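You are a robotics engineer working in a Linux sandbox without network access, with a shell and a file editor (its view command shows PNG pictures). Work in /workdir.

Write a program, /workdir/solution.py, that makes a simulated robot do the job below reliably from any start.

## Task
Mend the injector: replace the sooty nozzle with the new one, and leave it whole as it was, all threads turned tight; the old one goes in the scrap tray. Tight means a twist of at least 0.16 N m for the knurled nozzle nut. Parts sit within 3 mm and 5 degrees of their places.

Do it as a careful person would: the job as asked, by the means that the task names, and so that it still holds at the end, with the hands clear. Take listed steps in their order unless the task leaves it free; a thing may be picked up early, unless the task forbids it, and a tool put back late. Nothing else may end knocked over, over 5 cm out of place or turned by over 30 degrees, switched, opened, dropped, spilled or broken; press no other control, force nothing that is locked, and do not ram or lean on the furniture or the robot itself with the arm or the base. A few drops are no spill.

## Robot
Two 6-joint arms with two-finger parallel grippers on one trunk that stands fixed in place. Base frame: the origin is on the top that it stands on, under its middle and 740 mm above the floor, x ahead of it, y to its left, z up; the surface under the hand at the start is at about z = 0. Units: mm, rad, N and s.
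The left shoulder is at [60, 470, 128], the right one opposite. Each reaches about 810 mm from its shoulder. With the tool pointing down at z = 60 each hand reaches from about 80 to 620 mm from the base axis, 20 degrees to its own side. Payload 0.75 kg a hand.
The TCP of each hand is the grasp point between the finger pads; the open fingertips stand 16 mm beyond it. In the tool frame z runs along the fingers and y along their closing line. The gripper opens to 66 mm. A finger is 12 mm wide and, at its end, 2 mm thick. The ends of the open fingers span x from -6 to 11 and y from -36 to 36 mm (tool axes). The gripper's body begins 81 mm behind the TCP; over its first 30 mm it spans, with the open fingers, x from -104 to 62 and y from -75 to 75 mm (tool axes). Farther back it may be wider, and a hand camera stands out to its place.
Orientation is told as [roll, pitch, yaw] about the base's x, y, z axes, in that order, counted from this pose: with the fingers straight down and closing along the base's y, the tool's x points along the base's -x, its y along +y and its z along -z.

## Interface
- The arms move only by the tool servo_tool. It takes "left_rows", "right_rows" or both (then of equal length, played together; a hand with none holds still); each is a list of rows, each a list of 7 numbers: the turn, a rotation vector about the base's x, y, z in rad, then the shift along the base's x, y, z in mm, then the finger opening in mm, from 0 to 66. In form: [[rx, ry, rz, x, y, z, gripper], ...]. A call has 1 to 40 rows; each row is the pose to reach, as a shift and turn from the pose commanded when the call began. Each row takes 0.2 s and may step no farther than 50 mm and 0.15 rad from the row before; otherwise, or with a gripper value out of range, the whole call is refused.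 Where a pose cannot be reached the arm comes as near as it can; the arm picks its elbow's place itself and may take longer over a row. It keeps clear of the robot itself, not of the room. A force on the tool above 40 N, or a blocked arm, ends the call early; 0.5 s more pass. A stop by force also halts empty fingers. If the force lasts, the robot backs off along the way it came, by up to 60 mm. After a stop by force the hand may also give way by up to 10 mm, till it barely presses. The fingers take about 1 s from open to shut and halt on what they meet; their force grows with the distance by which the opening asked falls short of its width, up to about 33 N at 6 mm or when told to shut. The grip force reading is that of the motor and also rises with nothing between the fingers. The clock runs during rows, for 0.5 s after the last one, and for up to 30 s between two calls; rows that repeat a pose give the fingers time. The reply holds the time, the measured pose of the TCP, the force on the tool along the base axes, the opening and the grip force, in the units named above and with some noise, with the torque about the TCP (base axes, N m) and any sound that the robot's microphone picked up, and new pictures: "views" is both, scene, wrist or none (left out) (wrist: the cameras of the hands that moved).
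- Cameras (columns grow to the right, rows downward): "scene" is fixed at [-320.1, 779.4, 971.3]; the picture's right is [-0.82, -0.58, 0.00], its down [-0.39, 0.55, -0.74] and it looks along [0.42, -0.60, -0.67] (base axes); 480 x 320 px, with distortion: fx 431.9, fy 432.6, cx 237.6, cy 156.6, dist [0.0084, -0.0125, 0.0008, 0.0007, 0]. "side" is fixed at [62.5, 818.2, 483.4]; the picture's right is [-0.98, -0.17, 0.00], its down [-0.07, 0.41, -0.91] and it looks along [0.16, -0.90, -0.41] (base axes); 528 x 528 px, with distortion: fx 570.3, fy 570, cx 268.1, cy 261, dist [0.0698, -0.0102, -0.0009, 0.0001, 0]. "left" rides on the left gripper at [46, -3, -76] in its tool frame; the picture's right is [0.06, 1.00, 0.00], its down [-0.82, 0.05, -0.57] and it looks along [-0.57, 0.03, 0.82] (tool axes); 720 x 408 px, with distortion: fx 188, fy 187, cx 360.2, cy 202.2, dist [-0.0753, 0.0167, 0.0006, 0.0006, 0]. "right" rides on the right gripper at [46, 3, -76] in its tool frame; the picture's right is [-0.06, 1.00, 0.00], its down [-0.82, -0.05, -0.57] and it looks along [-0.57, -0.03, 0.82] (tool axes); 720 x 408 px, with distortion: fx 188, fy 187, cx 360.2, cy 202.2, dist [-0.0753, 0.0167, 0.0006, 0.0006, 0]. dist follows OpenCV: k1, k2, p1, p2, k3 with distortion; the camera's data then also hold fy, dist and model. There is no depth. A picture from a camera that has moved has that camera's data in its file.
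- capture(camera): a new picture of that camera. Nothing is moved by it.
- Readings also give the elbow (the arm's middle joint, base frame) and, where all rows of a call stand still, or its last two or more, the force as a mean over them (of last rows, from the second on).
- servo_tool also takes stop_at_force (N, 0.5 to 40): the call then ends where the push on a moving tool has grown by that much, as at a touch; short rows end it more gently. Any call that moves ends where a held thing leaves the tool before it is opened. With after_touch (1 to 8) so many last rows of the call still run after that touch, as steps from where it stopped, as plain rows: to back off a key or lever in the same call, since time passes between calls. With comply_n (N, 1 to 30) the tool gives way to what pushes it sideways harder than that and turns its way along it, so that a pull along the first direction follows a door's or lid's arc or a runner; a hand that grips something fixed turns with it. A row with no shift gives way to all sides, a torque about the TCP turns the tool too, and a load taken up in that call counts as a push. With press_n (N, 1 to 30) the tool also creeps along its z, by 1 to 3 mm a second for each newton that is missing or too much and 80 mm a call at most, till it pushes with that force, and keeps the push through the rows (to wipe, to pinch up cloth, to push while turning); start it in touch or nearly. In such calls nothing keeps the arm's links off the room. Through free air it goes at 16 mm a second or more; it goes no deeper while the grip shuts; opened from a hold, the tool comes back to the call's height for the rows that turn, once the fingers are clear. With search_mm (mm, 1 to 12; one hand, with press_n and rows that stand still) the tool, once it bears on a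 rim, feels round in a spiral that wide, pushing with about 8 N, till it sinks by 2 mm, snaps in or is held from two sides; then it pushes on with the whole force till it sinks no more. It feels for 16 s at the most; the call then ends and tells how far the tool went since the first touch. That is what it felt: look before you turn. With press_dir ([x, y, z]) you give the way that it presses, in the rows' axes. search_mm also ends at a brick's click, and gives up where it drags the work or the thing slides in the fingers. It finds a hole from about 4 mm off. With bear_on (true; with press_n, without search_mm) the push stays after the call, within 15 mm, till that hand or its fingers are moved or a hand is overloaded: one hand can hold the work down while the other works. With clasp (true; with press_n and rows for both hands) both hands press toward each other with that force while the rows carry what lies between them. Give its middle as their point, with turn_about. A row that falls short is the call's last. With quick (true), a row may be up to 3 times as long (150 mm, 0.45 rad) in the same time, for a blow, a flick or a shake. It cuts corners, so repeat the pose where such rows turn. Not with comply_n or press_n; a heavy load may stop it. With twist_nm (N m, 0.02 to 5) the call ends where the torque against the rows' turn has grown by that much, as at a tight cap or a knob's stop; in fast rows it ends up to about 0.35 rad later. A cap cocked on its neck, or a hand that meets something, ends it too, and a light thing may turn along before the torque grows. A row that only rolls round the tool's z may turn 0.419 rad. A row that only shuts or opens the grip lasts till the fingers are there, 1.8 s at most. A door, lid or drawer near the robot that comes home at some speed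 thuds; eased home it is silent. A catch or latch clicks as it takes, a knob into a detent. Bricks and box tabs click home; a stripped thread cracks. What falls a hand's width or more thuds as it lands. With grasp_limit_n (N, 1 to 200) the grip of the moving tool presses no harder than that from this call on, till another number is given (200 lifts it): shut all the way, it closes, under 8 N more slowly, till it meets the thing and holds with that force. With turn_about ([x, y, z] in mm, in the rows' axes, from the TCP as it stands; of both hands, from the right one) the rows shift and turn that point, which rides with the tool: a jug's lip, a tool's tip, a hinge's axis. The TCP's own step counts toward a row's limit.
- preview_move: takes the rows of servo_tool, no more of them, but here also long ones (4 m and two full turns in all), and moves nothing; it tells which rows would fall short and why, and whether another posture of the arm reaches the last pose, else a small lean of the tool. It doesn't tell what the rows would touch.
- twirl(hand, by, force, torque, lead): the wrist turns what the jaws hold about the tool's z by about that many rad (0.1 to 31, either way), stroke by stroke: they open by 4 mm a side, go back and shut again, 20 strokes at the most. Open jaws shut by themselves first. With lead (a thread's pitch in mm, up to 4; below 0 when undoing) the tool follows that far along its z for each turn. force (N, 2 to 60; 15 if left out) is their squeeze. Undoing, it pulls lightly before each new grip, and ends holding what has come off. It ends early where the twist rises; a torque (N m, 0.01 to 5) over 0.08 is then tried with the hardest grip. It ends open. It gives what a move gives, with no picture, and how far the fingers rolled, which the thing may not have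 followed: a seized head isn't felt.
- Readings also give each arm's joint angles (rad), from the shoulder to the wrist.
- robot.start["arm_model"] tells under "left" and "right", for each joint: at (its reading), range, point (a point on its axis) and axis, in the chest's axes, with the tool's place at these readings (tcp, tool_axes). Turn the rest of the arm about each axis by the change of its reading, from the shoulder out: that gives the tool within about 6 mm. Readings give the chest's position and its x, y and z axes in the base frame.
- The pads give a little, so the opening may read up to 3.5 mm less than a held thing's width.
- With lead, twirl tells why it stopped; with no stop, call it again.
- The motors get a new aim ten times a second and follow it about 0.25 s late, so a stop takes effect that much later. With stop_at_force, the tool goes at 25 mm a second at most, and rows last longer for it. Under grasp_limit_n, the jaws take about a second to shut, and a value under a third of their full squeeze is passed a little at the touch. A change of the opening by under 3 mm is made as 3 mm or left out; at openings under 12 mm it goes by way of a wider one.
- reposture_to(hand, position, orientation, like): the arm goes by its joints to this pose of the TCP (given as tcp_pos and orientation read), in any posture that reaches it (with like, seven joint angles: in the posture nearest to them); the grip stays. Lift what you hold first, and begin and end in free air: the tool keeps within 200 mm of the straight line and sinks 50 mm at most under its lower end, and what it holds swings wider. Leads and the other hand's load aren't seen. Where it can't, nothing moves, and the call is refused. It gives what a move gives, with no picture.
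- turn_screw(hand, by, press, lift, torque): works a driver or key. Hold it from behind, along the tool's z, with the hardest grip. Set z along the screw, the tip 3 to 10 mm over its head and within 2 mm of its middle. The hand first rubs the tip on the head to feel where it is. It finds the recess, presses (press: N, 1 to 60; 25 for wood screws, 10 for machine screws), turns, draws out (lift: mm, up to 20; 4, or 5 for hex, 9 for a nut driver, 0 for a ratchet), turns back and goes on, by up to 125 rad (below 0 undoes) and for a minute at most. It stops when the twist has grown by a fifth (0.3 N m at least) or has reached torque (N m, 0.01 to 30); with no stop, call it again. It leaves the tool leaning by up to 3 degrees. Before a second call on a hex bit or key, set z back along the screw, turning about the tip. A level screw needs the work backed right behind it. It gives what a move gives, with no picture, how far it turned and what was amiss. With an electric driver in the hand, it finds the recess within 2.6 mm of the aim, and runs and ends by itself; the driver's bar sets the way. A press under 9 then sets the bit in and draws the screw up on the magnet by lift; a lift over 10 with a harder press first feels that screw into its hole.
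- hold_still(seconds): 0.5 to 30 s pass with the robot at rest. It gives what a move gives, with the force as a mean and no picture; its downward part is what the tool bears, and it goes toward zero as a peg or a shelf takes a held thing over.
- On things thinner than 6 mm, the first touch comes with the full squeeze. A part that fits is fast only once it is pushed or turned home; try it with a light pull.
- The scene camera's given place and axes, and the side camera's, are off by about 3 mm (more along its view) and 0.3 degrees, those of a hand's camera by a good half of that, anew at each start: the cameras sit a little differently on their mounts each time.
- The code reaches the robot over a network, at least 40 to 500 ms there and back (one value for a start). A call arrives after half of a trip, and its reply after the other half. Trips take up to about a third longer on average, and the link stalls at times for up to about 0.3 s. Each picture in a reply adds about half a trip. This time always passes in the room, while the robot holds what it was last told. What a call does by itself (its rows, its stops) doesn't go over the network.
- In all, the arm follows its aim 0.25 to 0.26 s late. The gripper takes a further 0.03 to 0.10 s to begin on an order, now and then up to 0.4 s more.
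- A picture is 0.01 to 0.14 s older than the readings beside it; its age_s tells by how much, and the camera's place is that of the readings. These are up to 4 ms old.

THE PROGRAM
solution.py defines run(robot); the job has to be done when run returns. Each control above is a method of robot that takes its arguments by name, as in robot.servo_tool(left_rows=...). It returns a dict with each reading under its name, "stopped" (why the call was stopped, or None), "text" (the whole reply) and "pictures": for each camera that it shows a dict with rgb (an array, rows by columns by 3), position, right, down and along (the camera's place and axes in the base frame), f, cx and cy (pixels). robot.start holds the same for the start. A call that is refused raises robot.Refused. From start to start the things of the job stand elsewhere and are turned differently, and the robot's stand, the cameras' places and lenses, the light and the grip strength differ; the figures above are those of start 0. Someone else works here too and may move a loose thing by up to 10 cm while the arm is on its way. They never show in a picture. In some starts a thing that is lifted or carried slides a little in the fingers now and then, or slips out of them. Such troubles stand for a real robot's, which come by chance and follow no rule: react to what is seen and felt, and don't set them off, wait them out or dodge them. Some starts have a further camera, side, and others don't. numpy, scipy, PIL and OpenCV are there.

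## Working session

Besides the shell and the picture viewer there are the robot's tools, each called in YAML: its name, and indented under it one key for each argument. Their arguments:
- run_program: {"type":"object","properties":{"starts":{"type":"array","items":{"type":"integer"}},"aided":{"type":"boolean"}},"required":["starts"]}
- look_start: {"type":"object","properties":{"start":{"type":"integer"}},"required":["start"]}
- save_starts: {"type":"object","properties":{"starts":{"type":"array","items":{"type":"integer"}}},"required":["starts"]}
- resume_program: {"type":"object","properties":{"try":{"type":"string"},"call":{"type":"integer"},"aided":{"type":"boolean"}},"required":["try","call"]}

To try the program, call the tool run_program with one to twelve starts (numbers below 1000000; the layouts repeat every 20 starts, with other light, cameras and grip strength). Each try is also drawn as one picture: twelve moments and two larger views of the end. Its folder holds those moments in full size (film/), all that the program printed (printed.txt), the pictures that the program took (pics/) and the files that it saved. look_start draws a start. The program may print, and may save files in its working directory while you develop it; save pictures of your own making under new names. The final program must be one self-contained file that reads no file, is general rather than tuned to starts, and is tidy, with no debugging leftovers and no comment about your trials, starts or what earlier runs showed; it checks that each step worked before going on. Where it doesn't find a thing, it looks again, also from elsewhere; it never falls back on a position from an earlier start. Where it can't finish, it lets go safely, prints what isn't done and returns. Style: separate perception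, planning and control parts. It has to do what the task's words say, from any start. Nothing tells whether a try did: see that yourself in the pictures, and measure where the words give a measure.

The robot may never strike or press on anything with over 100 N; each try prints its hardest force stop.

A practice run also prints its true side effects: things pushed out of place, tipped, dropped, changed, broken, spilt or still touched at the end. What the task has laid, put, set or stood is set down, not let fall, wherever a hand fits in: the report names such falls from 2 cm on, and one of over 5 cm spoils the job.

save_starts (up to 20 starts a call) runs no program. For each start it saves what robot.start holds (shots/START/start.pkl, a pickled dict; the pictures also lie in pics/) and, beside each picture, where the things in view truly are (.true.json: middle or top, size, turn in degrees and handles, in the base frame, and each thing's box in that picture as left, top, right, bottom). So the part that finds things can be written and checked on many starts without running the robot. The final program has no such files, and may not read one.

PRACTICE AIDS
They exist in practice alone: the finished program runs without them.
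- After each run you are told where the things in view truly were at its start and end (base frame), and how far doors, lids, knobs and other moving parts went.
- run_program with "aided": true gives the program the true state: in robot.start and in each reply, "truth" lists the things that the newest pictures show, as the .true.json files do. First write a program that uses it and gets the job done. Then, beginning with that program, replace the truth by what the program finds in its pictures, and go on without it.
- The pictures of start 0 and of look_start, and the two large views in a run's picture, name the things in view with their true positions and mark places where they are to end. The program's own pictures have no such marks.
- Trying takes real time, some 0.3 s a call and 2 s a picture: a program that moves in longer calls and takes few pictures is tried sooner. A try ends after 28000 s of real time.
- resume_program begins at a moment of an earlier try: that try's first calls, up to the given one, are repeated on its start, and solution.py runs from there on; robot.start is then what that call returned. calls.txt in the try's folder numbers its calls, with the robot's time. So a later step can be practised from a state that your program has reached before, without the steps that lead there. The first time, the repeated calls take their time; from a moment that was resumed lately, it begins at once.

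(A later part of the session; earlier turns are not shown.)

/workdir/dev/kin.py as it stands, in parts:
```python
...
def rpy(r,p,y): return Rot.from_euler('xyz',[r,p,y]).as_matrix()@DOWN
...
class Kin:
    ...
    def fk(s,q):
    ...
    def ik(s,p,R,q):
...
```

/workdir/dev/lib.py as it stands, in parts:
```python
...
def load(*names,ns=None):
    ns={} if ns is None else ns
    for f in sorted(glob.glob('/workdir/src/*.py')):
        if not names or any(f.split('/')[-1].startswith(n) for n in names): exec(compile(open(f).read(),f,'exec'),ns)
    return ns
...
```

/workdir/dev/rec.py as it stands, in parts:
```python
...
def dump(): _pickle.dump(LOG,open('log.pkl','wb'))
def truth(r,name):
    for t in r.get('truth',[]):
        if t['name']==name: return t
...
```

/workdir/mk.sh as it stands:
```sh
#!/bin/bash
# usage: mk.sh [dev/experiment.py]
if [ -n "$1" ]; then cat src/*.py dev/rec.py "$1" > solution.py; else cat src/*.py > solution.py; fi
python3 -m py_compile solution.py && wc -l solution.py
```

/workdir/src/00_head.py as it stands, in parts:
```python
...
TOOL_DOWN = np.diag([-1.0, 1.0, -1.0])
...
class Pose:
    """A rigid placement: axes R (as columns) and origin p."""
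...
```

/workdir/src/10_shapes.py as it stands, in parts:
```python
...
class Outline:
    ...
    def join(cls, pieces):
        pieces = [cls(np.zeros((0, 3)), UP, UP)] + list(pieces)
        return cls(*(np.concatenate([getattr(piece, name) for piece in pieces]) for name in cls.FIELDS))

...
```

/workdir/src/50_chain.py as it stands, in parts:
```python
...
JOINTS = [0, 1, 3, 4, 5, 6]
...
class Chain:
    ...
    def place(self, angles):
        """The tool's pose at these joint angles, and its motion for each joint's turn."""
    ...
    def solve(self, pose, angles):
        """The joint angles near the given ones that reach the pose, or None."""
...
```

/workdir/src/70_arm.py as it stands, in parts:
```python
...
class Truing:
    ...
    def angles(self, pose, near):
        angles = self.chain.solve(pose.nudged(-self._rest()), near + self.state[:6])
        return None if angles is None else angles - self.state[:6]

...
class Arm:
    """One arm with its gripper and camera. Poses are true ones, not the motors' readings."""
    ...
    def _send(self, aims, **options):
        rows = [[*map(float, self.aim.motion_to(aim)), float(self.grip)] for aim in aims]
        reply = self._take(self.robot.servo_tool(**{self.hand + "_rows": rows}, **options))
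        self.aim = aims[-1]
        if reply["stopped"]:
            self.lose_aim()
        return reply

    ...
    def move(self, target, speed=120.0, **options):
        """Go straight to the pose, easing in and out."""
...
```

```bash
cd /workdir && cut -c1-150 runs/005_start0/printed.txt | head -70; grep -E "fix|mount" runs/005_start15/printed.txt
```

```text
mount 0.972488653406091 [-0.92  0.37  4.05] [ 0.15 -0.13  0.01]
over l t 6.7 p [253.9  80.1 198. ] tilt [-0.69  0.8 ] err [-1.1  0.1 -7. ] [14.   12.   -0.08] F [-5.0, 11.9, -3.9] Tz 0.01 gap 66.1 gf 0.1 stop None
  fix  sup 0.81 n 232 moved [4.09 6.33 3.04] [ 1.87  0.64 -0.71]
mount 0.9324476342894025 [-0.02  0.03  0.05] [ 0.03 -0.03  0.02]
over l t 8.9 p [274.19  48.64 185.59] tilt [-0.05  0.21] err [-0.81 -1.36  0.59] [ 3.74  0.93 -4.42] F [-6.2, 13.7, -4.0] Tz -0.06 gap 66.1 gf 0.0 sto
  fix  sup 0.78 n 244 moved [-0.15  0.01 -0.2 ] [-0.25  0.04  0.06]
move l t 10.5 p [276.84  51.6  176.54] tilt [0.48 0.68] err [ 1.84  1.6  -3.46] [11.81 -8.39  5.86] F [7.6, -16.6, 3.7] Tz -0.06 gap 66.1 gf 0.2 stop 
   settle 1.59 l t 11.5 p [275.33  51.51 179.5 ] tilt [0.19 0.21] err [ 0.33  1.51 -0.5 ] [ 3.68 -3.4  -0.33] F [0.5, -0.9, -7.1] Tz 0.01 gap 66.1 gf 
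   settle 0.94 l t 12.6 p [275.42  50.33 182.18] tilt [ 0.08 -0.02] err [0.42 0.33 2.18] [-0.34 -1.45 -1.37] F [-6.7, 12.5, -4.3] Tz 0.0 gap 66.1 gf 0
   settle 1.68 l t 13.7 p [275.64  48.51 179.16] tilt [-0.08 -0.25] err [ 0.64 -1.49 -0.84] [-4.35  1.45 -0.49] F [0.5, -1.1, 6.3] Tz 0.06 gap 66.1 gf
   settle 1.69 l t 14.8 p [274.44  50.69 176.23] tilt [-0.33  0.32] err [-0.56  0.69 -3.77] [ 5.58  5.71 -6.41] F [5.9, -12.4, 0.4] Tz 0.01 gap 66.1 g
   settle 0.80 l t 15.9 p [275.53  50.43 180.9 ] tilt [0.09 0.22] err [0.53 0.43 0.9 ] [ 3.8  -1.56  0.69] F [1.6, -1.4, -4.8] Tz -0.02 gap 66.1 gf 0.
   settle 1.51 l t 17.0 p [275.05  48.61 178.84] tilt [ 0.04 -0.35] err [ 0.05 -1.39 -1.16] [-6.18 -0.76  0.48] F [8.3, -15.7, 4.1] Tz -0.02 gap 66.1 
   play [[ -1.87 -17.68  -1.35   5.67  -3.47  -4.84]
 [  3.27  18.23   6.78   3.89   4.71   3.42]]
  fix  sup 0.76 n 243 moved [ 0.09  0.47 -0.25] [0.01 0.04 0.02]
move l t 18.9 p [275.17  50.19 168.92] tilt [ 0.06 -0.05] err [ 0.17  0.19 -1.08] [-0.89 -1.06  0.87] F [0.4, -1.1, 3.8] Tz -0.03 gap 66.1 gf 0.1 stop
   settle 1.08 l t 20.0 p [274.37  50.31 172.25] tilt [0.   0.18] err [-0.63  0.31  2.25] [ 3.14 -0.08  0.97] F [-6.9, 13.8, -5.4] Tz -0.04 gap 66.1 g
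   settle 0.95 l t 21.1 p [274.17  49.68 170.33] tilt [-0.22 -0.11] err [-0.83 -0.32  0.33] [-1.94  3.86  0.84] F [-1.3, 0.0, 3.2] Tz 0.03 gap 66.1 gf
   settle 0.92 l t 22.2 p [275.76  50.39 170.24] tilt [0.18 0.18] err [0.76 0.39 0.24] [ 3.21 -3.09  0.96] F [-1.2, 4.2, 1.8] Tz 0.05 gap 66.1 gf 0.2 
   settle 0.44 l t 23.2 p [274.76  50.27 169.44] tilt [-0.1   0.07] err [-0.24  0.27 -0.56] [1.15 1.82 2.88] F [-0.3, -2.2, 4.8] Tz 0.0 gap 66.1 gf 0.
   settle 0.96 l t 24.3 p [274.57  49.26 169.03] tilt [-0.21 -0.11] err [-0.43 -0.74 -0.97] [-1.87  3.75  2.81] F [-1.5, 4.7, -0.7] Tz -0.03 gap 66.1 
   settle 1.14 l t 25.4 p [275.67  49.28 171.31] tilt [ 0.19 -0.21] err [ 0.67 -0.72  1.31] [-3.75 -3.27  0.83] F [2.5, -6.9, -2.2] Tz 0.0 gap 66.1 gf
   play [[ -1.87 -15.94  -2.29   8.18  -6.48  -4.84]
 [  3.27  18.7    4.95   2.93   2.28   3.42]]
move l t 26.5 p [274.67  48.77 171.21] tilt [-0.11 -0.34] err [-1.33 -1.23  1.21] [-5.9   1.91 -6.23] F [0.3, -1.2, 2.7] Tz 0.01 gap 66.1 gf 0.1 stop 
   settle 0.98 l t 27.6 p [276.85  50.16 169.05] tilt [0.13 0.19] err [ 0.85  0.16 -0.95] [ 3.31 -2.27  5.93] F [-2.6, 3.6, 1.0] Tz 0.02 gap 66.1 gf 0
   settle 1.59 l t 28.7 p [276.24  51.14 167.81] tilt [-0.23  0.58] err [ 0.24  1.14 -2.19] [10.15  3.99  0.97] F [3.4, -5.8, -3.2] Tz 0.03 gap 66.1 g
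   settle 1.73 l t 29.8 p [274.75  49.35 172.61] tilt [-0.1  -0.33] err [-1.25 -0.65  2.61] [-5.82  1.77 -4.23] F [7.8, -15.6, 2.9] Tz 0.0 gap 66.1 gf
   settle 1.91 l t 30.9 p [277.82  50.04 170.4 ] tilt [-0.11 -0.45] err [1.82 0.04 0.4 ] [-7.88  1.93 -4.3 ] F [0.2, -2.1, 5.6] Tz 0.03 gap 66.1 gf 0.
   settle 1.34 l t 32.0 p [277.14  50.53 168.93] tilt [ 0.18 -0.04] err [ 1.14  0.53 -1.07] [-0.74 -3.12 -4.18] F [0.6, -1.1, 2.5] Tz -0.03 gap 66.1 g
   settle 2.52 l t 33.0 p [273.59  50.02 168.9 ] tilt [-0.1   0.47] err [-2.41  0.02 -1.1 ] [ 8.28  1.78 -4.05] F [-7.1, 13.2, -5.2] Tz -0.03 gap 66.1
   play [[ -4.51 -13.91  -0.37   4.99  -6.48  -0.9 ]
 [  1.53  20.78   4.86   3.17   3.     1.64]]
move l t 34.1 p [274.85  50.32 170.74] tilt [-0.2 -0.1] err [-0.15 -0.68  0.74] [-1.72  3.54  3.78] F [8.7, -17.2, 3.7] Tz -0.01 gap 66.1 gf 0.0 stop 
   settle 0.53 l t 35.1 p [275.45  50.82 170.46] tilt [-0.03  0.08] err [ 0.45 -0.18  0.46] [1.36 0.54 4.84] F [7.1, -16.0, 1.5] Tz 0.0 gap 66.1 gf 0.
   settle 0.79 l t 36.2 p [275.15  51.6  169.61] tilt [ 0.21 -0.32] err [ 0.15  0.6  -0.39] [-5.55 -3.6   4.71] F [8.6, -15.3, 3.0] Tz -0.02 gap 66.1 
   settle 1.11 l t 37.3 p [274.55  51.08 167.68] tilt [-0.45  0.18] err [-0.45  0.08 -2.32] [ 3.16  7.84 -4.22] F [-5.9, 12.1, -4.1] Tz 0.03 gap 66.1 
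   settle 1.09 l t 38.4 p [275.84  51.51 171.14] tilt [ 0.2  -0.03] err [0.84 0.51 1.14] [-0.55 -3.49  2.82] F [1.4, -3.1, -5.1] Tz -0.01 gap 66.1 gf 
   settle 1.09 l t 39.5 p [275.84  50.6  171.11] tilt [ 0.09 -0.32] err [ 0.84 -0.4   1.11] [-5.59 -1.56  2.72] F [2.4, -4.2, 4.8] Tz 0.0 gap 66.1 gf 
   settle 0.49 l t 40.5 p [275.35  51.09 169.16] tilt [-0.09  0.08] err [ 0.35  0.09 -0.84] [1.37 1.54 2.8 ] F [-4.9, 10.0, -3.2] Tz 0.02 gap 66.1 gf 
   play [[ -2.28 -13.43  -2.3    2.88  -5.54  -2.56]
 [  1.5   20.2    6.38   2.72   4.01   1.73]]
move l t 42.0 p [274.64  50.76 179.97] tilt [0.21 0.2 ] err [ 0.64  0.76 -0.03] [ 3.54 -3.6   3.01] F [1.4, 0.5, -5.8] Tz -0.03 gap 66.1 gf 0.1 stop N
   settle 2.22 l t 43.1 p [273.96  48.17 182.27] tilt [ 0.33 -0.71] err [-0.04 -1.83  2.27] [-12.45  -5.81  -1.28] F [7.3, -13.2, 2.4] Tz 0.0 gap 66.1
   settle 1.05 l t 44.2 p [273.55  49.45 178.61] tilt [-0.32  0.36] err [-0.45 -0.55 -1.39] [ 6.36  5.51 -1.03] F [-7.5, 13.9, -5.6] Tz -0.01 gap 66.1
   settle 0.80 l t 45.3 p [273.35  49.54 179.96] tilt [-0.08 -0.03] err [-0.65 -0.46 -0.04] [-0.55  1.37 -1.11] F [4.4, -10.9, -0.9] Tz 0.04 gap 66.1 
   settle 0.30 l t 46.4 p [273.74  49.94 180.26] tilt [-0.08 -0.03] err [-0.26 -0.06  0.26] [-0.56  1.4  -1.11] F [4.1, -9.9, -1.0] Tz 0.02 gap 66.1 g
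   play [[ -2.62 -19.13  -2.35   2.71  -6.43  -5.89]
 [  1.59  19.28   6.53   2.77   1.11   1.55]]
  fix  sup 0.77 n 243 moved [ 0.39  0.13 -0.1 ] [ 0.02  0.03 -0.04]
move l t 47.8 p [274.65  49.04 174.15] tilt [ 0.07 -0.01] err [-0.35  1.04 -0.85] [-0.15 -1.16 -1.82] F [-0.2, 1.9, 2.1] Tz -0.03 gap 66.1 gf 0.0 stop
   settle 1.60 l t 49.0 p [274.97  46.46 175.83] tilt [ 0.19 -0.18] err [-0.03 -1.54  0.83] [-3.08 -3.32 -0.81] F [-6.5, 13.8, -5.3] Tz 0.0 gap 66.1 g
   settle 1.48 l t 50.0 p [273.65  48.24 176.56] tilt [ 0.07 -0.01] err [-1.35  0.24  1.56] [-0.11 -1.3  -0.76] F [7.8, -17.2, 4.2] Tz 0.01 gap 66.1 g
   settle 1.97 l t 51.1 p [276.19  49.53 175.25] tilt [-0.22 -0.19] err [1.19 1.53 0.25] [-3.26  3.79  2.15] F [0.9, -2.1, 4.7] Tz -0.03 gap 66.1 gf 0
   settle 1.12 l t 52.2 p [275.53  48.43 172.9 ] tilt [0.12 0.39] err [ 0.53  0.43 -2.1 ] [ 6.87 -2.1  -2.64] F [-6.9, 13.9, -5.0] Tz 0.0 gap 66.1 gf 
   settle 1.03 l t 53.3 p [274.41  48.03 177.35] tilt [ 0.02 -0.18] err [-0.59  0.03  2.35] [-3.17 -0.28 -2.78] F [4.0, -6.5, -1.5] Tz -0.04 gap 66.1 
   settle 0.91 l t 54.4 p [274.72  47.43 176.74] tilt [ 0.07 -0.18] err [-0.28 -0.57  1.74] [-3.14 -1.3  -2.78] F [1.1, -0.6, 5.6] Tz -0.02 gap 66.1 g
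   play [[ -1.41 -10.92  -5.01   3.33  -4.63  -4.25]
 [  1.68  19.16   5.18   1.85   1.96   1.61]]
move l t 56.0 p [274.45  49.3  160.27] tilt [0.19 0.11] err [-0.55 -0.7   0.27] [ 1.9  -3.28 -2.85] F [6.9, -16.4, 3.3] Tz 0.02 gap 66.1 gf 0.0 stop N
   settle 1.68 l t 57.1 p [276.61  50.4  160.27] tilt [0.19 0.11] err [1.61 0.4  0.27] [ 1.91 -3.29  2.16] F [5.6, -13.5, 1.5] Tz -0.02 gap 66.1 gf 0.
   settle 0.41 l t 58.2 p [274.91  49.97 159.17] tilt [-0.21 -0.07] err [-0.09 -0.03 -0.83] [-1.22  3.6   4.06] F [7.9, -15.2, 2.8] Tz -0.01 gap 66.1 
   settle 0.28 l t 59.3 p [274.82  49.98 159.46] tilt [ 0.08 -0.01] err [-0.18 -0.02 -0.54] [-0.13 -1.35  0.11] F [2.0, -0.5, -5.8] Tz 0.01 gap 66.1 g
   play [[ -2.61 -13.8   -5.14   5.03  -5.16  -4.25]
 [  2.57  19.38   6.59   1.88   3.03   1.61]]
  fix  sup 0.79 n 248 moved [-0.34 -0.2  -0.02] [-0.01 -0.01 -0.  ]
move l t 61.6 p [274.91  48.68 186.24] tilt [ 0.21 -0.18] err [-0.09 -1.32  1.24] [-3.22 -3.6   0.42] F [0.0, 0.0, -6.0] Tz 0.01 gap 66.1 gf 0.1 stop 
   settle 1.18 l t 62.7 p [274.59  51.07 184.9 ] tilt [-0.09  0.21] err [-0.41  1.07 -0.1 ] [3.67 1.58 0.49] F [4.4, -10.0, -0.6] Tz -0.01 gap 66.1 gf
   settle 0.52 l t 63.8 p [274.9   50.47 184.47] tilt [0.09 0.04] err [-0.1   0.47 -0.53] [ 0.74 -1.5   0.46] F [7.5, -16.8, 4.2] Tz -0.01 gap 66.1 gf
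mount 0.9682393139796138 [ 1.2  -0.38 -0.6 ] [ 0.1  -0.23 -0.05]
  fix  sup 0.84 n 253 moved [-4.12  8.71 -2.52] [ 1.91 -2.25 -0.8 ]
mount 0.9664705485094769 [-0.02 -0.01  0.02] [ 0.02 -0.02  0.  ]
  fix  sup 0.81 n 240 moved [ 1.07 -0.39  0.24] [-0.01 -0.02 -0.08]
  fix  sup 0.79 n 241 moved [-0.1   0.27 -0.04] [-0.01 -0.03 -0.03]
  fix  sup 0.77 n 241 moved [ 0.32 -0.16 -0.11] [ 0.08 -0.02 -0.06]
  fix  sup 0.77 n 247 moved [-0.18 -0.23  0.02] [-0.09 -0.02  0.01]
  fix  sup 0.76 n 243 moved [-0.06  0.12 -0.1 ] [-0.01 -0.1   0.02]
```

```bash
cd /workdir && cat > dev/e5.py <<'EOF'
def run(robot):
    try: go(robot)
    finally: dump()
def go(robot):
    c=np.array(truth(robot.start,'sooty nozzle')['centre']); vise=Pose(None,(c[0],c[1],0))
    hand='left' if c[1]>0 else 'right'; sg=1 if hand=='left' else -1
    A=Arm(robot,hand); B=Arm(robot,'right' if hand=='left' else 'left')
    B.move(Pose(TOOL_DOWN,(250,-sg*380,320)),200)
    A.move(Pose(TOOL_DOWN,(c[0]-40,c[1]+sg*70,170)))
    q0=A.chain.solve(A.aim,A.angles)
    for j,st in enumerate((1,2,1.5,1.5,1,1)):
        n=(12,26,18,18,16,10)[j]
        q=q0.copy(); q[j]-=0.04; A._send([A.chain.place(q)[0]]*2); q[j]+=0.04; A._send([A.chain.place(q)[0]]*2); a0=A.angles.copy()
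        out=[]
        for d in [st]*8+[-st]*n:
            q[j]+=d*1e-3; A._send([A.chain.place(q)[0]]*2); out.append(np.r_[(q[j]-q0[j])*1e3,(A.angles-a0)*1e3,A.reply[hand+'_joint angles'][JOINTS[j]]*1e3-a0[j]*1e3])
        out=np.array(out); np.set_printoptions(precision=1,linewidth=250)
        print('joint',j); print(out[:,0]); print(out[:,1+j]); print(out[:,7]); print('others',np.ptp(out[:,1:7],axis=0))
EOF
./mk.sh dev/e5.py
```

```text
842 solution.py
```

run_program:
  starts: [0]
  aided: true

```text
start 0: the program ran to its end; ended at 179 s after 162 calls; force stops 0; side effects: none; picture: runs/006_start0/film.png
truly, at the start (base frame, mm): new nozzle middle [330.0, -35.0, 27.0], turned -24.0 degrees; copper sealing sleeve middle [275.0, 50.0, 127.0], turned -90.0 degrees; knurled nozzle nut middle [275.0, 50.0, 97.0], turned -90.0 degrees; sooty nozzle middle [275.0, 50.0, 121.0], turned -90.0 degrees; scrap top [203.0, 234.0, 4.0], turned -89.0 degrees; scrap tray middle [203.0, 234.0, 13.0], turned -89.0 degrees; leaflet middle [566.0, -75.0, 133.0], turned -100.0 degrees; pump vane middle [290.0, 593.0, 16.0], turned -90.0 degrees; drive gear middle [370.0, 614.0, 29.0], turned -90.0 degrees
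truly, at the end (base frame, mm): new nozzle middle [330.0, -35.0, 27.0], turned -24.0 degrees; copper sealing sleeve middle [275.0, 50.0, 127.0], turned -90.0 degrees; knurled nozzle nut middle [275.0, 50.0, 97.0], turned -90.0 degrees; sooty nozzle middle [275.0, 50.0, 121.0], turned -90.0 degrees; scrap top [203.0, 234.0, 4.0], turned -89.0 degrees; scrap tray middle [203.0, 234.0, 13.0], turned -89.0 degrees; leaflet middle [566.0, -75.0, 133.0], turned -100.0 degrees
joint 0
[ 1.  2.  3.  4.  5.  6.  7.  8.  7.  6.  5.  4.  3.  2.  1.  0. -1. -2. -3. -4.]
[3.  3.  5.  5.2 5.  4.4 7.6 7.6 7.7 8.9 9.2 9.3 9.1 8.8 8.7 8.5 6.1 6.1 4.4 4.3]
[3.5 3.5 4.5 4.5 4.5 4.5 8.5 8.5 8.5 8.5 8.5 8.5 8.5 8.5 8.5 8.5 6.5 6.5 3.5 3.5]
others [ 6.3  9.9 13.2  2.7  6.7  5.4]
joint 1
[  2.   4.   6.   8.  10.  12.  14.  16.  14.  12.  10.   8.   6.   4.   2.   0.  -2.  -4.  -6.  -8. -10. -12. -14. -16. -18. -20. -22. -24. -26. -28. -30. -32. -34. -36.]
[ 3.4  4.7  5.   4.9 10.3 10.6 11.2 15.6 15.8 16.2 16.2 16.2 15.8 15.7 15.9 16.3 15.2 15.3 15.2 16.4 15.4 15.6 15.2 13.  13.2 11.2 11.2  6.8  6.7  2.7  2.6  1.1  1.2 -0.5]
[ 4.4  4.4  4.4  4.4  9.4  9.4 11.4 15.4 15.4 15.4 15.4 15.4 16.4 16.4 16.4 16.4 15.4 15.4 15.4 15.4 15.4 15.4 15.4 13.4 11.4 11.4 11.4  6.4  6.4  2.4  1.4  1.4  1.4  1.4]
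others [ 4.  16.8  4.3  4.1  7.4  4.3]
joint 2
[  1.5   3.    4.5   6.    7.5   9.   10.5  12.   10.5   9.    7.5   6.    4.5   3.    1.5   0.   -1.5  -3.   -4.5  -6.   -7.5  -9.  -10.5 -12.  -13.5 -15. ]
[  0.5   0.6   7.8   8.3   8.7  10.2  10.3  12.1  11.5  12.2  12.1  11.7  11.7   9.7  10.4   9.8   5.1   4.1   5.4   5.4   5.    4.3   0.2  -0.7  -9.4 -10.2]
[-1.  0.  6.  7.  9.  9. 11. 11. 11. 13. 11. 11. 11. 11.  9.  9.  6.  6.  6.  6.  4.  4.  0. -1. -8. -8.]
others [ 1.7  5.1 22.3  4.   7.7  3.6]
joint 3
[  1.5   3.    4.5   6.    7.5   9.   10.5  12.   10.5   9.    7.5   6.    4.5   3.    1.5   0.   -1.5  -3.   -4.5  -6.   -7.5  -9.  -10.5 -12.  -13.5 -15. ]
[ 0.   5.   5.   5.   5.   8.2  8.2 11.8 11.8 11.8 11.8 11.8 11.8 11.8 11.8 11.8  2.3  2.3  1.4  1.4  1.4  2.3 -8.6 -8.6 -8.6 -8.6]
[-0.3  4.7  4.7  4.7  4.7  8.7  8.7 11.7 11.7 11.7 11.7 11.7 11.7  9.7  9.7  9.7  1.7  1.7  1.7  1.7  1.7  1.7 -7.3 -7.3 -7.3 -7.3]
others [ 2.   2.6  5.1 20.4  4.7  3.3]
joint 4
[ 1.  2.  3.  4.  5.  6.  7.  8.  7.  6.  5.  4.  3.  2.  1.  0. -1. -2. -3. -4. -5. -6. -7. -8.]
[-0.4 -0.4  1.3  1.3  0.6  4.6  4.5  4.5  6.6 10.4 10.8 10.2 10.5 11.  11.4 11.4  5.7  5.9  5.9  5.   4.3  4.4  5.   5.1]
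[-0.5 -0.5 -0.5 -0.5 -0.5  4.5  4.5  6.5  6.5 10.5 10.5 10.5 10.5 10.5 10.5 10.5  4.5  4.5  4.5  4.5  4.5  4.5  4.5  4.5]
others [ 2.7  3.   6.8  5.9 11.9  3.8]
joint 5
[ 1.  2.  3.  4.  5.  6.  7.  8.  7.  6.  5.  4.  3.  2.  1.  0. -1. -2.]
[3.3 3.7 3.7 5.8 6.  6.  5.4 6.9 6.7 6.6 6.6 6.6 6.6 6.8 6.4 6.4 6.4 1.8]
[1.9 1.9 1.9 3.9 3.9 3.9 5.9 5.9 5.9 5.9 5.9 5.9 5.9 5.9 5.9 5.9 5.9 1.9]
others [1.7 1.8 2.8 4.1 4.1 5.1]
```

```bash
cd /workdir && cat runs/006_start0/printed.txt
```

```text
joint 0
[ 1.  2.  3.  4.  5.  6.  7.  8.  7.  6.  5.  4.  3.  2.  1.  0. -1. -2. -3. -4.]
[3.  3.  5.  5.2 5.  4.4 7.6 7.6 7.7 8.9 9.2 9.3 9.1 8.8 8.7 8.5 6.1 6.1 4.4 4.3]
[3.5 3.5 4.5 4.5 4.5 4.5 8.5 8.5 8.5 8.5 8.5 8.5 8.5 8.5 8.5 8.5 6.5 6.5 3.5 3.5]
others [ 6.3  9.9 13.2  2.7  6.7  5.4]
joint 1
[  2.   4.   6.   8.  10.  12.  14.  16.  14.  12.  10.   8.   6.   4.   2.   0.  -2.  -4.  -6.  -8. -10. -12. -14. -16. -18. -20. -22. -24. -26. -28. -30. -32. -34. -36.]
[ 3.4  4.7  5.   4.9 10.3 10.6 11.2 15.6 15.8 16.2 16.2 16.2 15.8 15.7 15.9 16.3 15.2 15.3 15.2 16.4 15.4 15.6 15.2 13.  13.2 11.2 11.2  6.8  6.7  2.7  2.6  1.1  1.2 -0.5]
[ 4.4  4.4  4.4  4.4  9.4  9.4 11.4 15.4 15.4 15.4 15.4 15.4 16.4 16.4 16.4 16.4 15.4 15.4 15.4 15.4 15.4 15.4 15.4 13.4 11.4 11.4 11.4  6.4  6.4  2.4  1.4  1.4  1.4  1.4]
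others [ 4.  16.8  4.3  4.1  7.4  4.3]
joint 2
[  1.5   3.    4.5   6.    7.5   9.   10.5  12.   10.5   9.    7.5   6.    4.5   3.    1.5   0.   -1.5  -3.   -4.5  -6.   -7.5  -9.  -10.5 -12.  -13.5 -15. ]
[  0.5   0.6   7.8   8.3   8.7  10.2  10.3  12.1  11.5  12.2  12.1  11.7  11.7   9.7  10.4   9.8   5.1   4.1   5.4   5.4   5.    4.3   0.2  -0.7  -9.4 -10.2]
[-1.  0.  6.  7.  9.  9. 11. 11. 11. 13. 11. 11. 11. 11.  9.  9.  6.  6.  6.  6.  4.  4.  0. -1. -8. -8.]
others [ 1.7  5.1 22.3  4.   7.7  3.6]
joint 3
[  1.5   3.    4.5   6.    7.5   9.   10.5  12.   10.5   9.    7.5   6.    4.5   3.    1.5   0.   -1.5  -3.   -4.5  -6.   -7.5  -9.  -10.5 -12.  -13.5 -15. ]
[ 0.   5.   5.   5.   5.   8.2  8.2 11.8 11.8 11.8 11.8 11.8 11.8 11.8 11.8 11.8  2.3  2.3  1.4  1.4  1.4  2.3 -8.6 -8.6 -8.6 -8.6]
[-0.3  4.7  4.7  4.7  4.7  8.7  8.7 11.7 11.7 11.7 11.7 11.7 11.7  9.7  9.7  9.7  1.7  1.7  1.7  1.7  1.7  1.7 -7.3 -7.3 -7.3 -7.3]
others [ 2.   2.6  5.1 20.4  4.7  3.3]
joint 4
[ 1.  2.  3.  4.  5.  6.  7.  8.  7.  6.  5.  4.  3.  2.  1.  0. -1. -2. -3. -4. -5. -6. -7. -8.]
[-0.4 -0.4  1.3  1.3  0.6  4.6  4.5  4.5  6.6 10.4 10.8 10.2 10.5 11.  11.4 11.4  5.7  5.9  5.9  5.   4.3  4.4  5.   5.1]
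[-0.5 -0.5 -0.5 -0.5 -0.5  4.5  4.5  6.5  6.5 10.5 10.5 10.5 10.5 10.5 10.5 10.5  4.5  4.5  4.5  4.5  4.5  4.5  4.5  4.5]
others [ 2.7  3.   6.8  5.9 11.9  3.8]
joint 5
[ 1.  2.  3.  4.  5.  6.  7.  8.  7.  6.  5.  4.  3.  2.  1.  0. -1. -2.]
[3.3 3.7 3.7 5.8 6.  6.  5.4 6.9 6.7 6.6 6.6 6.6 6.6 6.8 6.4 6.4 6.4 1.8]
[1.9 1.9 1.9 3.9 3.9 3.9 5.9 5.9 5.9 5.9 5.9 5.9 5.9 5.9 5.9 5.9 5.9 1.9]
others [1.7 1.8 2.8 4.1 4.1 5.1]
```

```bash
cd /workdir && sed -n 20,26p runs/006_start0/calls.txt | cut -c1-400; cat > dev/an6.py <<'EOF'
import sys,pickle; sys.path.insert(0,'dev')
from kin import *
np.set_printoptions(precision=1,suppress=True,linewidth=200)
L=pickle.load(open(f'runs/003_start0/log.pkl','rb')); h='left'
K=Kin(L[0]['r'],h); q0=None
for e in L[:110]:
    if e['kind']=='move' and e['hand']==h:
        r=e['r']; qr=np.array(r[h+'_joint angles'])[J]; q=K.ik(np.array(r[h+'_tcp_pos']),rpy(*r[h+'_orientation']),qr)
        qc=K.ik(e['cp'],e['cR'],q)
        if len(e['rows'])>4 or q0 is None: q0=q; qc0=qc; print()
        Jc=K.fk(q)[2]; tau=Jc[:3].T@np.array(r[h+'_force'])/1000+Jc[3:].T@np.array(r[h+'_torque'])
        print(len(e['rows']),e['cp'],'cmd',' '.join('%6.1f'%v for v in (qc-qc0)[:5]*1e3),' | q',' '.join('%6.1f'%v for v in (q-q0)[:5]*1e3),' | tau',' '.join('%5.2f'%v for v in tau[:5]))
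EOF
python3 dev/an6.py | head -90
```

```text
20 26.0 s servo_tool
21 27.1 s servo_tool
22 28.2 s servo_tool
23 29.2 s servo_tool
24 30.3 s servo_tool
25 31.4 s servo_tool
26 32.4 s servo_tool

8 [275.  50. 230.] cmd    0.0    0.0    0.0    0.0    0.0  | q    0.0    0.0    0.0    0.0    0.0  | tau -0.23  1.82  4.49 -0.06  2.94
2 [275.  50. 175.] cmd    0.0  -17.8  212.3   -0.0 -194.6  | q    2.5    6.4  201.9   -0.9 -190.8  | tau -0.31 -0.50 -3.00 -0.07 -2.07
1 [276.  50. 175.] cmd   -1.9  -16.0  209.5   -0.0 -193.5  | q    2.8    5.0  208.0   -0.9 -195.6  | tau -0.10  0.03 -1.69  0.01 -1.40
1 [277.  50. 175.] cmd   -3.8  -14.2  206.7   -0.0 -192.5  | q    1.8    5.0  207.4   -0.9 -194.9  | tau -0.04  0.55  0.24  0.05 -0.15
1 [278.  50. 175.] cmd   -5.6  -12.4  203.8   -0.0 -191.5  | q    0.3    5.1  205.8   -0.0 -195.3  | tau -0.07  1.87  2.46 -0.00  0.85
1 [279.  50. 175.] cmd   -7.5  -10.6  201.0   -0.0 -190.4  | q   -1.2    4.4  198.9   -1.3 -193.9  | tau  0.51  1.74  3.33  0.27  1.66
1 [280.  50. 175.] cmd   -9.4   -8.7  198.1   -0.0 -189.4  | q   -3.1    5.2  194.3   -0.4 -191.9  | tau  0.51  1.95  3.56  0.28  1.75
1 [281.  50. 175.] cmd  -11.3   -6.9  195.2   -0.0 -188.3  | q   -5.5    4.3  194.0   -2.3 -191.7  | tau  0.34  1.18  2.47  0.23  1.38
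1 [282.  50. 175.] cmd  -13.1   -5.1  192.3   -0.0 -187.2  | q   -9.3    4.1  194.1   -1.4 -193.3  | tau  0.26  1.06  3.04  0.16  1.86
1 [283.  50. 175.] cmd  -15.0   -3.2  189.4   -0.0 -186.1  | q  -10.2    4.3  190.3   -1.4 -189.8  | tau  0.01  1.83  3.90  0.05  2.09
1 [282.  50. 175.] cmd  -13.1   -5.1  192.3   -0.0 -187.2  | q  -10.7    5.6  185.9   -0.9 -187.6  | tau  0.09  1.41  3.65  0.07  2.11
1 [281.  50. 175.] cmd  -11.3   -6.9  195.2   -0.0 -188.3  | q  -10.6    6.0  185.3   -0.9 -187.4  | tau  0.01  0.58  1.61  0.06  0.94
1 [280.  50. 175.] cmd   -9.4   -8.7  198.1   -0.0 -189.4  | q  -10.2    6.0  185.4   -0.9 -187.4  | tau -0.46 -1.01 -1.12 -0.16 -0.44
1 [279.  50. 175.] cmd   -7.5  -10.6  201.0   -0.0 -190.4  | q   -7.3    5.9  186.1   -1.8 -186.3  | tau -0.04 -1.34 -2.93  0.04 -1.66
1 [278.  50. 175.] cmd   -5.6  -12.4  203.8   -0.0 -191.5  | q   -4.4    5.4  188.4   -2.3 -187.0  | tau  0.10 -1.65 -3.42  0.02 -1.96
1 [277.  50. 175.] cmd   -3.8  -14.2  206.7   -0.0 -192.5  | q   -4.4    4.6  192.6   -1.4 -187.8  | tau -0.03 -1.46 -3.07  0.01 -1.66
1 [276.  50. 175.] cmd   -1.9  -16.0  209.5   -0.0 -193.5  | q   -1.6    4.6  194.9   -2.3 -188.4  | tau  0.19 -1.24 -3.22  0.07 -1.85
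1 [275.  50. 175.] cmd    0.0  -17.8  212.3   -0.0 -194.6  | q    0.5    4.1  200.4   -0.9 -191.6  | tau -0.21 -1.01 -3.03 -0.07 -1.77
1 [274.  50. 175.] cmd    1.9  -19.5  215.1   -0.0 -195.6  | q    1.8    4.3  200.5   -0.9 -191.8  | tau -0.22 -0.07 -1.08 -0.12 -0.78
1 [273.  50. 175.] cmd    3.8  -21.3  217.9   -0.0 -196.6  | q    4.7    5.5  198.9   -1.7 -189.6  | tau -0.34 -0.89 -3.30 -0.14 -2.15
1 [272.  50. 175.] cmd    5.7  -23.0  220.6   -0.0 -197.6  | q    4.8    5.1  202.6   -0.8 -190.2  | tau -0.24 -0.96 -3.28 -0.11 -2.03
1 [271.  50. 175.] cmd    7.6  -24.8  223.4   -0.0 -198.6  | q    7.6    5.2  205.7   -2.6 -189.9  | tau -0.60 -1.05 -3.84 -0.23 -2.42
1 [270.  50. 175.] cmd    9.5  -26.5  226.1   -0.0 -199.6  | q    9.4    4.4  212.8   -1.2 -194.3  | tau -0.23 -1.13 -4.03 -0.11 -2.52
1 [269.  50. 175.] cmd   11.4  -28.2  228.8   -0.0 -200.5  | q   12.5    3.8  215.1   -2.9 -194.7  | tau -0.42 -0.65 -3.80 -0.17 -2.67
1 [268.  50. 175.] cmd   13.3  -30.0  231.4   -0.0 -201.5  | q   14.1    3.7  216.6   -1.5 -194.3  | tau  0.11 -0.52 -3.98  0.06 -2.82
1 [267.  50. 175.] cmd   15.2  -31.7  234.1   -0.0 -202.5  | q   14.1    2.8  218.0   -1.0 -195.7  | tau -0.42 -0.49 -3.77 -0.15 -2.65
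1 [268.  50. 175.] cmd   13.3  -30.0  231.4   -0.0 -201.5  | q   14.2    2.3  218.5   -1.0 -195.6  | tau -0.04 -0.67 -3.74 -0.00 -2.54
1 [269.  50. 175.] cmd   11.4  -28.2  228.8   -0.0 -200.5  | q   15.0    2.0  219.0   -2.8 -196.7  | tau  0.13 -1.06 -3.92  0.03 -2.46
1 [270.  50. 175.] cmd    9.5  -26.5  226.1   -0.0 -199.6  | q   14.9    1.6  219.2   -2.8 -196.6  | tau  0.28 -0.48 -3.70  0.13 -2.62
1 [271.  50. 175.] cmd    7.6  -24.8  223.4   -0.0 -198.6  | q   13.9    1.2  219.8   -2.8 -196.8  | tau  0.71  0.19 -1.69  0.33 -1.41
1 [272.  50. 175.] cmd    5.7  -23.0  220.6   -0.0 -197.6  | q   12.2    1.0  219.5   -2.9 -196.3  | tau  0.32  1.84  1.68  0.18  0.39
1 [273.  50. 175.] cmd    3.8  -21.3  217.9   -0.0 -196.6  | q    9.6    0.8  218.9   -2.5 -196.3  | tau  0.37  2.48  2.43  0.19  0.60
1 [274.  50. 175.] cmd    1.9  -19.5  215.1   -0.0 -195.6  | q    7.5    0.7  215.5   -2.6 -197.4  | tau  0.17  2.21  2.97  0.13  1.22
1 [275.  50. 175.] cmd    0.0  -17.8  212.3   -0.0 -194.6  | q    4.1    0.1  210.2   -0.9 -197.2  | tau -0.18  1.60  3.09 -0.01  1.53
1 [275.  51. 175.] cmd   -1.0  -21.2  217.8   -0.0 -196.5  | q    4.0    0.5  208.4   -0.8 -195.9  | tau -0.02  0.69  0.66  0.02  0.08
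1 [275.  52. 175.] cmd   -1.9  -24.7  223.2   -0.0 -198.5  | q    2.9   -0.2  209.5   -0.9 -196.3  | tau  0.51 -0.45 -2.06  0.19 -1.49
1 [275.  53. 175.] cmd   -2.9  -28.1  228.6   -0.0 -200.4  | q    1.9   -0.8  214.2   -1.3 -197.3  | tau  0.40 -0.59 -3.14  0.20 -2.16
1 [275.  54. 175.] cmd   -3.9  -31.5  233.9   -0.0 -202.4  | q    1.3   -1.7  221.3   -1.4 -199.1  | tau  0.33 -0.99 -3.89  0.13 -2.49
1 [275.  55. 175.] cmd   -4.9  -34.9  239.2   -0.0 -204.3  | q    0.6   -0.5  226.3   -2.3 -199.0  | tau  0.24 -0.44 -3.84  0.10 -2.73
1 [275.  56. 175.] cmd   -5.9  -38.3  244.5   -0.0 -206.2  | q   -1.0   -0.9  231.3   -1.9 -200.0  | tau  0.26 -0.63 -4.59  0.14 -3.26
1 [275.  57. 175.] cmd   -6.9  -41.7  249.8   -0.0 -208.1  | q   -1.7   -3.9  238.7   -1.9 -204.4  | tau  0.26 -0.75 -4.67  0.11 -3.22
1 [275.  58. 175.] cmd   -7.8  -45.1  255.0   -0.0 -209.9  | q   -3.0   -7.6  242.0   -2.0 -203.9  | tau  0.38 -0.32 -4.42  0.17 -3.34
1 [275.  57. 175.] cmd   -6.9  -41.7  249.8   -0.0 -208.1  | q   -3.1   -8.0  242.2   -2.0 -203.8  | tau  0.32  0.30 -2.85  0.17 -2.44
1 [275.  56. 175.] cmd   -5.9  -38.3  244.5   -0.0 -206.2  | q   -3.2   -8.7  242.7   -1.5 -204.4  | tau  0.15  1.95  0.68  0.07 -0.53
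1 [275.  55. 175.] cmd   -4.9  -34.9  239.2   -0.0 -204.3  | q   -3.2   -9.3  242.3   -1.5 -203.4  | tau  0.10  1.82  1.64  0.05  0.31
1 [275.  54. 175.] cmd   -3.9  -31.5  233.9   -0.0 -202.4  | q   -2.2  -10.0  234.1   -3.2 -204.5  | tau -0.30  2.00  2.42 -0.08  0.68
1 [275.  53. 175.] cmd   -2.9  -28.1  228.6   -0.0 -200.4  | q   -2.4   -9.3  228.6   -2.8 -202.8  | tau -0.27  1.84  2.55 -0.11  0.89
1 [275.  52. 175.] cmd   -1.9  -24.7  223.2   -0.0 -198.5  | q   -2.1   -9.4  222.8   -1.0 -200.4  | tau -0.47  1.93  3.27 -0.22  1.46
1 [275.  51. 175.] cmd   -1.0  -21.2  217.8   -0.0 -196.5  | q   -1.1   -9.5  221.9   -2.7 -200.3  | tau -0.52  1.90  2.93 -0.20  1.20
1 [275.  50. 175.] cmd    0.0  -17.8  212.3   -0.0 -194.6  | q   -0.6   -9.4  216.4   -1.3 -197.6  | tau -0.24  1.88  3.58 -0.08  1.77
1 [275.  49. 175.] cmd    1.0  -14.3  206.8   -0.0 -192.6  | q    1.3   -9.6  213.3   -2.2 -197.0  | tau -0.61  1.60  3.71 -0.22  2.02
1 [275.  48. 175.] cmd    1.9  -10.8  201.3   -0.0 -190.5  | q    1.7  -10.4  204.1   -1.7 -194.7  | tau -0.02  1.29  4.31  0.02  2.71
1 [275.  47. 175.] cmd    2.9   -7.3  195.8   -0.0 -188.5  | q    2.5   -9.4  200.9   -0.8 -194.2  | tau -0.01  1.64  4.30  0.04  2.51
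1 [275.  46. 175.] cmd    3.8   -3.8  190.2   -0.0 -186.5  | q    4.2   -6.6  195.3   -2.6 -192.2  | tau -0.24  1.51  4.47 -0.12  2.71
1 [275.  45. 175.] cmd    4.8   -0.2  184.6   -0.0 -184.4  | q    5.6   -4.1  188.0   -2.6 -187.4  | tau -0.62  1.33  4.30 -0.24  2.72
1 [275.  44. 175.] cmd    5.7    3.3  179.0   -0.0 -182.3  | q    5.6    2.0  177.9   -2.6 -183.5  | tau -0.56  1.81  4.73 -0.24  2.84
1 [275.  43. 175.] cmd    6.7    6.9  173.3   -0.0 -180.2  | q    6.8    3.6  176.4   -2.6 -183.6  | tau -0.24  1.00  3.78 -0.11  2.61
1 [275.  42. 175.] cmd    7.6   10.5  167.5   -0.0 -178.0  | q    6.6    9.1  168.0   -2.6 -180.7  | tau -0.16  1.52  4.50 -0.04  2.82
1 [275.  43. 175.] cmd    6.7    6.9  173.3   -0.0 -180.2  | q    6.7    9.5  167.1   -2.6 -180.1  | tau -0.01 -0.35  0.90 -0.05  0.95
1 [275.  44. 175.] cmd    5.7    3.3  179.0   -0.0 -182.3  | q    6.7    9.5  168.1   -2.6 -181.1  | tau  0.19 -1.91 -2.32  0.06 -0.80
1 [275.  45. 175.] cmd    4.8   -0.2  184.6   -0.0 -184.4  | q    6.5   12.4  167.5   -2.6 -176.7  | tau -0.54 -1.26 -2.34 -0.22 -1.17
1 [275.  46. 175.] cmd    3.8   -3.8  190.2   -0.0 -186.5  | q    6.7   12.2  168.8   -2.6 -177.8  | tau  0.63 -1.19 -2.03  0.28 -0.92
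1 [275.  47. 175.] cmd    2.9   -7.3  195.8   -0.0 -188.5  | q    7.2   10.1  178.6   -3.0 -180.1  | tau  0.46 -1.68 -3.06  0.21 -1.47
1 [275.  48. 175.] cmd    1.9  -10.8  201.3   -0.0 -190.5  | q    6.6   10.6  189.4   -1.7 -185.2  | tau  0.13 -1.12 -3.05  0.08 -1.74
1 [275.  49. 175.] cmd    1.0  -14.3  206.8   -0.0 -192.6  | q    5.4   11.2  196.6   -1.7 -188.5  | tau  0.40 -1.08 -3.76  0.20 -2.36
1 [275.  50. 175.] cmd    0.0  -17.8  212.3   -0.0 -194.6  | q    5.2   10.5  198.0   -1.7 -189.3  | tau  0.51 -0.93 -3.67  0.24 -2.35
1 [275.  50. 176.] cmd    0.0  -17.8  209.1   -0.0 -191.3  | q    5.6   10.2  199.5   -2.6 -188.7  | tau  0.10 -0.25 -3.08  0.02 -2.41
1 [275.  50. 177.] cmd    0.0  -17.9  205.9   -0.0 -188.0  | q    5.5    9.8  200.1   -2.6 -188.9  | tau -0.15  0.72 -0.84 -0.01 -1.22
1 [275.  50. 178.] cmd    0.0  -17.9  202.6   -0.0 -184.7  | q    3.7    9.3  200.0   -2.6 -188.2  | tau  0.29  1.37  0.35  0.11 -0.68
1 [275.  50. 179.] cmd    0.0  -18.0  199.3   -0.0 -181.3  | q    3.7   10.1  197.7   -2.2 -183.2  | tau  0.04  2.38  2.09  0.05  0.26
1 [275.  50. 180.] cmd    0.0  -18.0  196.0   -0.0 -178.0  | q    3.4    7.6  195.7   -2.2 -180.9  | tau  0.01  2.59  2.53 -0.02  0.50
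1 [275.  50. 181.] cmd    0.0  -18.0  192.7   -0.0 -174.7  | q    3.4    8.2  189.6   -2.2 -175.5  | tau  0.04  2.07  2.05  0.03  0.40
1 [275.  50. 182.] cmd    0.0  -18.0  189.4   -0.0 -171.4  | q    3.4    8.2  188.4   -2.2 -174.2  | tau  0.14  2.96  2.99  0.06  0.69
1 [275.  50. 183.] cmd    0.0  -18.0  186.0   -0.0 -168.0  | q    3.2    7.4  185.7   -2.2 -170.7  | tau  0.12  1.96  1.98  0.09  0.39
1 [275.  50. 182.] cmd    0.0  -18.0  189.4   -0.0 -171.4  | q    3.1    7.8  183.6   -2.2 -169.1  | tau  0.22  1.65  1.30  0.08  0.12
1 [275.  50. 181.] cmd    0.0  -18.0  192.7   -0.0 -174.7  | q    3.1    7.8  182.0   -2.2 -167.4  | tau  0.10  1.05  0.29  0.02 -0.27
1 [275.  50. 180.] cmd    0.0  -18.0  196.0   -0.0 -178.0  | q    3.3    6.8  185.9   -3.5 -172.1  | tau  0.20 -0.93 -3.47  0.11 -2.20
1 [275.  50. 179.] cmd    0.0  -18.0  199.3   -0.0 -181.3  | q    3.5    7.1  189.4   -3.5 -175.9  | tau  0.41 -0.80 -3.90  0.22 -2.66
1 [275.  50. 178.] cmd    0.0  -17.9  202.6   -0.0 -184.7  | q    3.5    6.9  192.4   -2.6 -180.5  | tau  0.09 -0.83 -3.60  0.05 -2.35
1 [275.  50. 177.] cmd    0.0  -17.9  205.9   -0.0 -188.0  | q    3.4    7.4  192.9   -2.6 -181.5  | tau  0.10 -0.49 -3.35  0.03 -2.34
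1 [275.  50. 176.] cmd    0.0  -17.8  209.1   -0.0 -191.3  | q    3.1    5.7  199.3   -2.6 -188.4  | tau  0.21 -1.21 -3.76  0.13 -2.25
1 [275.  50. 175.] cmd    0.0  -17.8  212.3   -0.0 -194.6  | q    3.1    6.6  198.8   -2.6 -188.9  | tau -0.18 -1.03 -3.44 -0.04 -2.13
1 [275.  50. 174.] cmd    0.0  -17.7  215.5   -0.0 -197.8  | q    2.5    4.7  204.6   -1.7 -194.4  | tau -0.22 -0.90 -3.33 -0.05 -2.09
1 [275.  50. 173.] cmd    0.0  -17.6  218.7   -0.0 -201.1  | q    2.2    5.5  205.6   -1.7 -196.3  | tau -0.34 -1.10 -3.30 -0.14 -1.98
1 [275.  50. 172.] cmd    0.0  -17.5  221.9   -0.0 -204.4  | q    2.7    3.9  210.8   -1.7 -199.9  | tau -0.31 -1.22 -3.49 -0.13 -2.05
1 [275.  50. 171.] cmd    0.0  -17.3  225.0   -0.0 -207.7  | q    2.7    3.9  211.1   -1.7 -200.2  | tau  0.31 -1.17 -3.14  0.09 -1.78
```

```bash
cd /workdir && cat > dev/e5.py <<'EOF'
def run(robot):
    try: go(robot)
    finally: dump()
def go(robot):
    c=np.array(truth(robot.start,'sooty nozzle')['centre']); vise=Pose(None,(c[0],c[1],0))
    hand='left' if c[1]>0 else 'right'; sg=1 if hand=='left' else -1
    A=Arm(robot,hand); B=Arm(robot,'right' if hand=='left' else 'left')
    B.move(Pose(TOOL_DOWN,(250,-sg*380,320)),200)
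    A.move(Pose(TOOL_DOWN,(c[0]-40,c[1]+sg*70,170)))
    q0=A.chain.solve(A.aim,A.angles); P=lambda q:A.chain.place(q)[0]; e=np.eye(6)
    A._send([P(q0+e[1]*a) for a in (.03,.03,-.026,-.026,.022,.022,-.018,-.018,0,0)])
    for dither in (0.012,0.006):
      for j,st,n in ((3,1.5,18),(4,1,16),(0,1,12)):
        q=q0.copy(); q[j]-=0.04; A._send([P(q)]*2); q[j]+=0.04; A._send([P(q)]*2); a0=A.angles.copy()
        out=[]
        for d in [st]*8+[-st]*n:
            q[j]+=d*1e-3; A._send([P(q+e[1]*dither),P(q),P(q)]); out.append(np.r_[(q[j]-q0[j])*1e3,(A.angles-a0)*1e3,A.reply[hand+'_joint angles'][JOINTS[j]]*1e3-a0[j]*1e3])
        out=np.array(out); np.set_printoptions(precision=1,linewidth=250)
        print('joint',j,dither); print(out[:,0]); print(out[:,1+j]); print('others',np.ptp(out[:,1:7],axis=0))
EOF
./mk.sh dev/e5.py
```

```text
843 solution.py
```

run_program:
  starts: [0]
  aided: true

```text
start 0: the program ran to its end; ended at 201 s after 155 calls; force stops 0; side effects: none; picture: runs/007_start0/film.png
truly, at the start (base frame, mm): new nozzle middle [330.0, -35.0, 27.0], turned -24.0 degrees; copper sealing sleeve middle [275.0, 50.0, 127.0], turned -90.0 degrees; knurled nozzle nut middle [275.0, 50.0, 97.0], turned -90.0 degrees; sooty nozzle middle [275.0, 50.0, 121.0], turned -90.0 degrees; scrap top [203.0, 234.0, 4.0], turned -89.0 degrees; scrap tray middle [203.0, 234.0, 13.0], turned -89.0 degrees; leaflet middle [566.0, -75.0, 133.0], turned -100.0 degrees; pump vane middle [290.0, 593.0, 16.0], turned -90.0 degrees; drive gear middle [370.0, 614.0, 29.0], turned -90.0 degrees
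truly, at the end (base frame, mm): new nozzle middle [330.0, -35.0, 27.0], turned -24.0 degrees; copper sealing sleeve middle [275.0, 50.0, 127.0], turned -90.0 degrees; knurled nozzle nut middle [275.0, 50.0, 97.0], turned -90.0 degrees; sooty nozzle middle [275.0, 50.0, 121.0], turned -90.0 degrees; scrap top [203.0, 234.0, 4.0], turned -89.0 degrees; scrap tray middle [203.0, 234.0, 13.0], turned -89.0 degrees; leaflet middle [566.0, -75.0, 133.0], turned -100.0 degrees
joint 3 0.012
[  1.5   3.    4.5   6.    7.5   9.   10.5  12.   10.5   9.    7.5   6.    4.5   3.    1.5   0.   -1.5  -3.   -4.5  -6.   -7.5  -9.  -10.5 -12.  -13.5 -15. ]
[ 4.9  5.3  8.   8.  12.5 12.5 12.5 11.6 11.6 11.6 11.6 10.7  6.2  5.3  5.3  5.3  3.5  3.5  1.2 -1.5 -1.5 -1.6 -2.5 -4.3 -4.3 -5.2]
others [ 3.6  1.8  7.9 17.7  6.7  6.4]
joint 4 0.012
[ 1.  2.  3.  4.  5.  6.  7.  8.  7.  6.  5.  4.  3.  2.  1.  0. -1. -2. -3. -4. -5. -6. -7. -8.]
[ 9.6 10.6 11.5 11.5 13.2 14.8 15.1 14.9 16.8 16.8 17.  17.7 19.  17.2 12.6 12.4 11.6 14.  10.4  8.2  6.5  7.   7.6  5. ]
others [ 3.6  2.6  4.8  4.5 14.   6.8]
joint 0 0.012
[ 1.  2.  3.  4.  5.  6.  7.  8.  7.  6.  5.  4.  3.  2.  1.  0. -1. -2. -3. -4.]
[ 3.6  4.6  9.3  9.9 11.9 13.5 14.2 14.3 14.3 14.3 14.2 13.4 13.3 12.9 12.3 10.1  4.2  3.6  3.6  3.2]
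others [11.1  2.3  5.8  3.5  5.6  8.3]
joint 3 0.006
[  1.5   3.    4.5   6.    7.5   9.   10.5  12.   10.5   9.    7.5   6.    4.5   3.    1.5   0.   -1.5  -3.   -4.5  -6.   -7.5  -9.  -10.5 -12.  -13.5 -15. ]
[ 0.   4.1  3.7  4.1  6.   8.7 12.3 12.3 12.3 12.3  9.6  6.8  6.   6.   4.1  3.2  3.2  3.2  2.3  2.3 -5.9 -5.9 -5.9 -5.9 -5.9 -5.9]
others [ 3.8  1.7  5.5 18.2  6.8  4.7]
joint 4 0.006
[ 1.  2.  3.  4.  5.  6.  7.  8.  7.  6.  5.  4.  3.  2.  1.  0. -1. -2. -3. -4. -5. -6. -7. -8.]
[10.  10.3 10.3 10.6  9.8 11.7 10.5 10.  10.1 12.8 13.5 11.9 13.1 10.6  5.4  5.   5.9  6.6  7.3  4.5  5.   5.4  1.   0.8]
others [ 2.7  2.1  7.2  4.5 12.7  5.1]
joint 0 0.006
[ 1.  2.  3.  4.  5.  6.  7.  8.  7.  6.  5.  4.  3.  2.  1.  0. -1. -2. -3. -4.]
[ 4.4  5.1  5.7  6.7  9.  11.1 11.9 11.9 12.1 11.9 11.8 11.8 11.4  8.8  8.8  8.4  7.2  6.4  4.6  3. ]
others [9.1 1.9 3.6 1.8 2.4 7.7]
```

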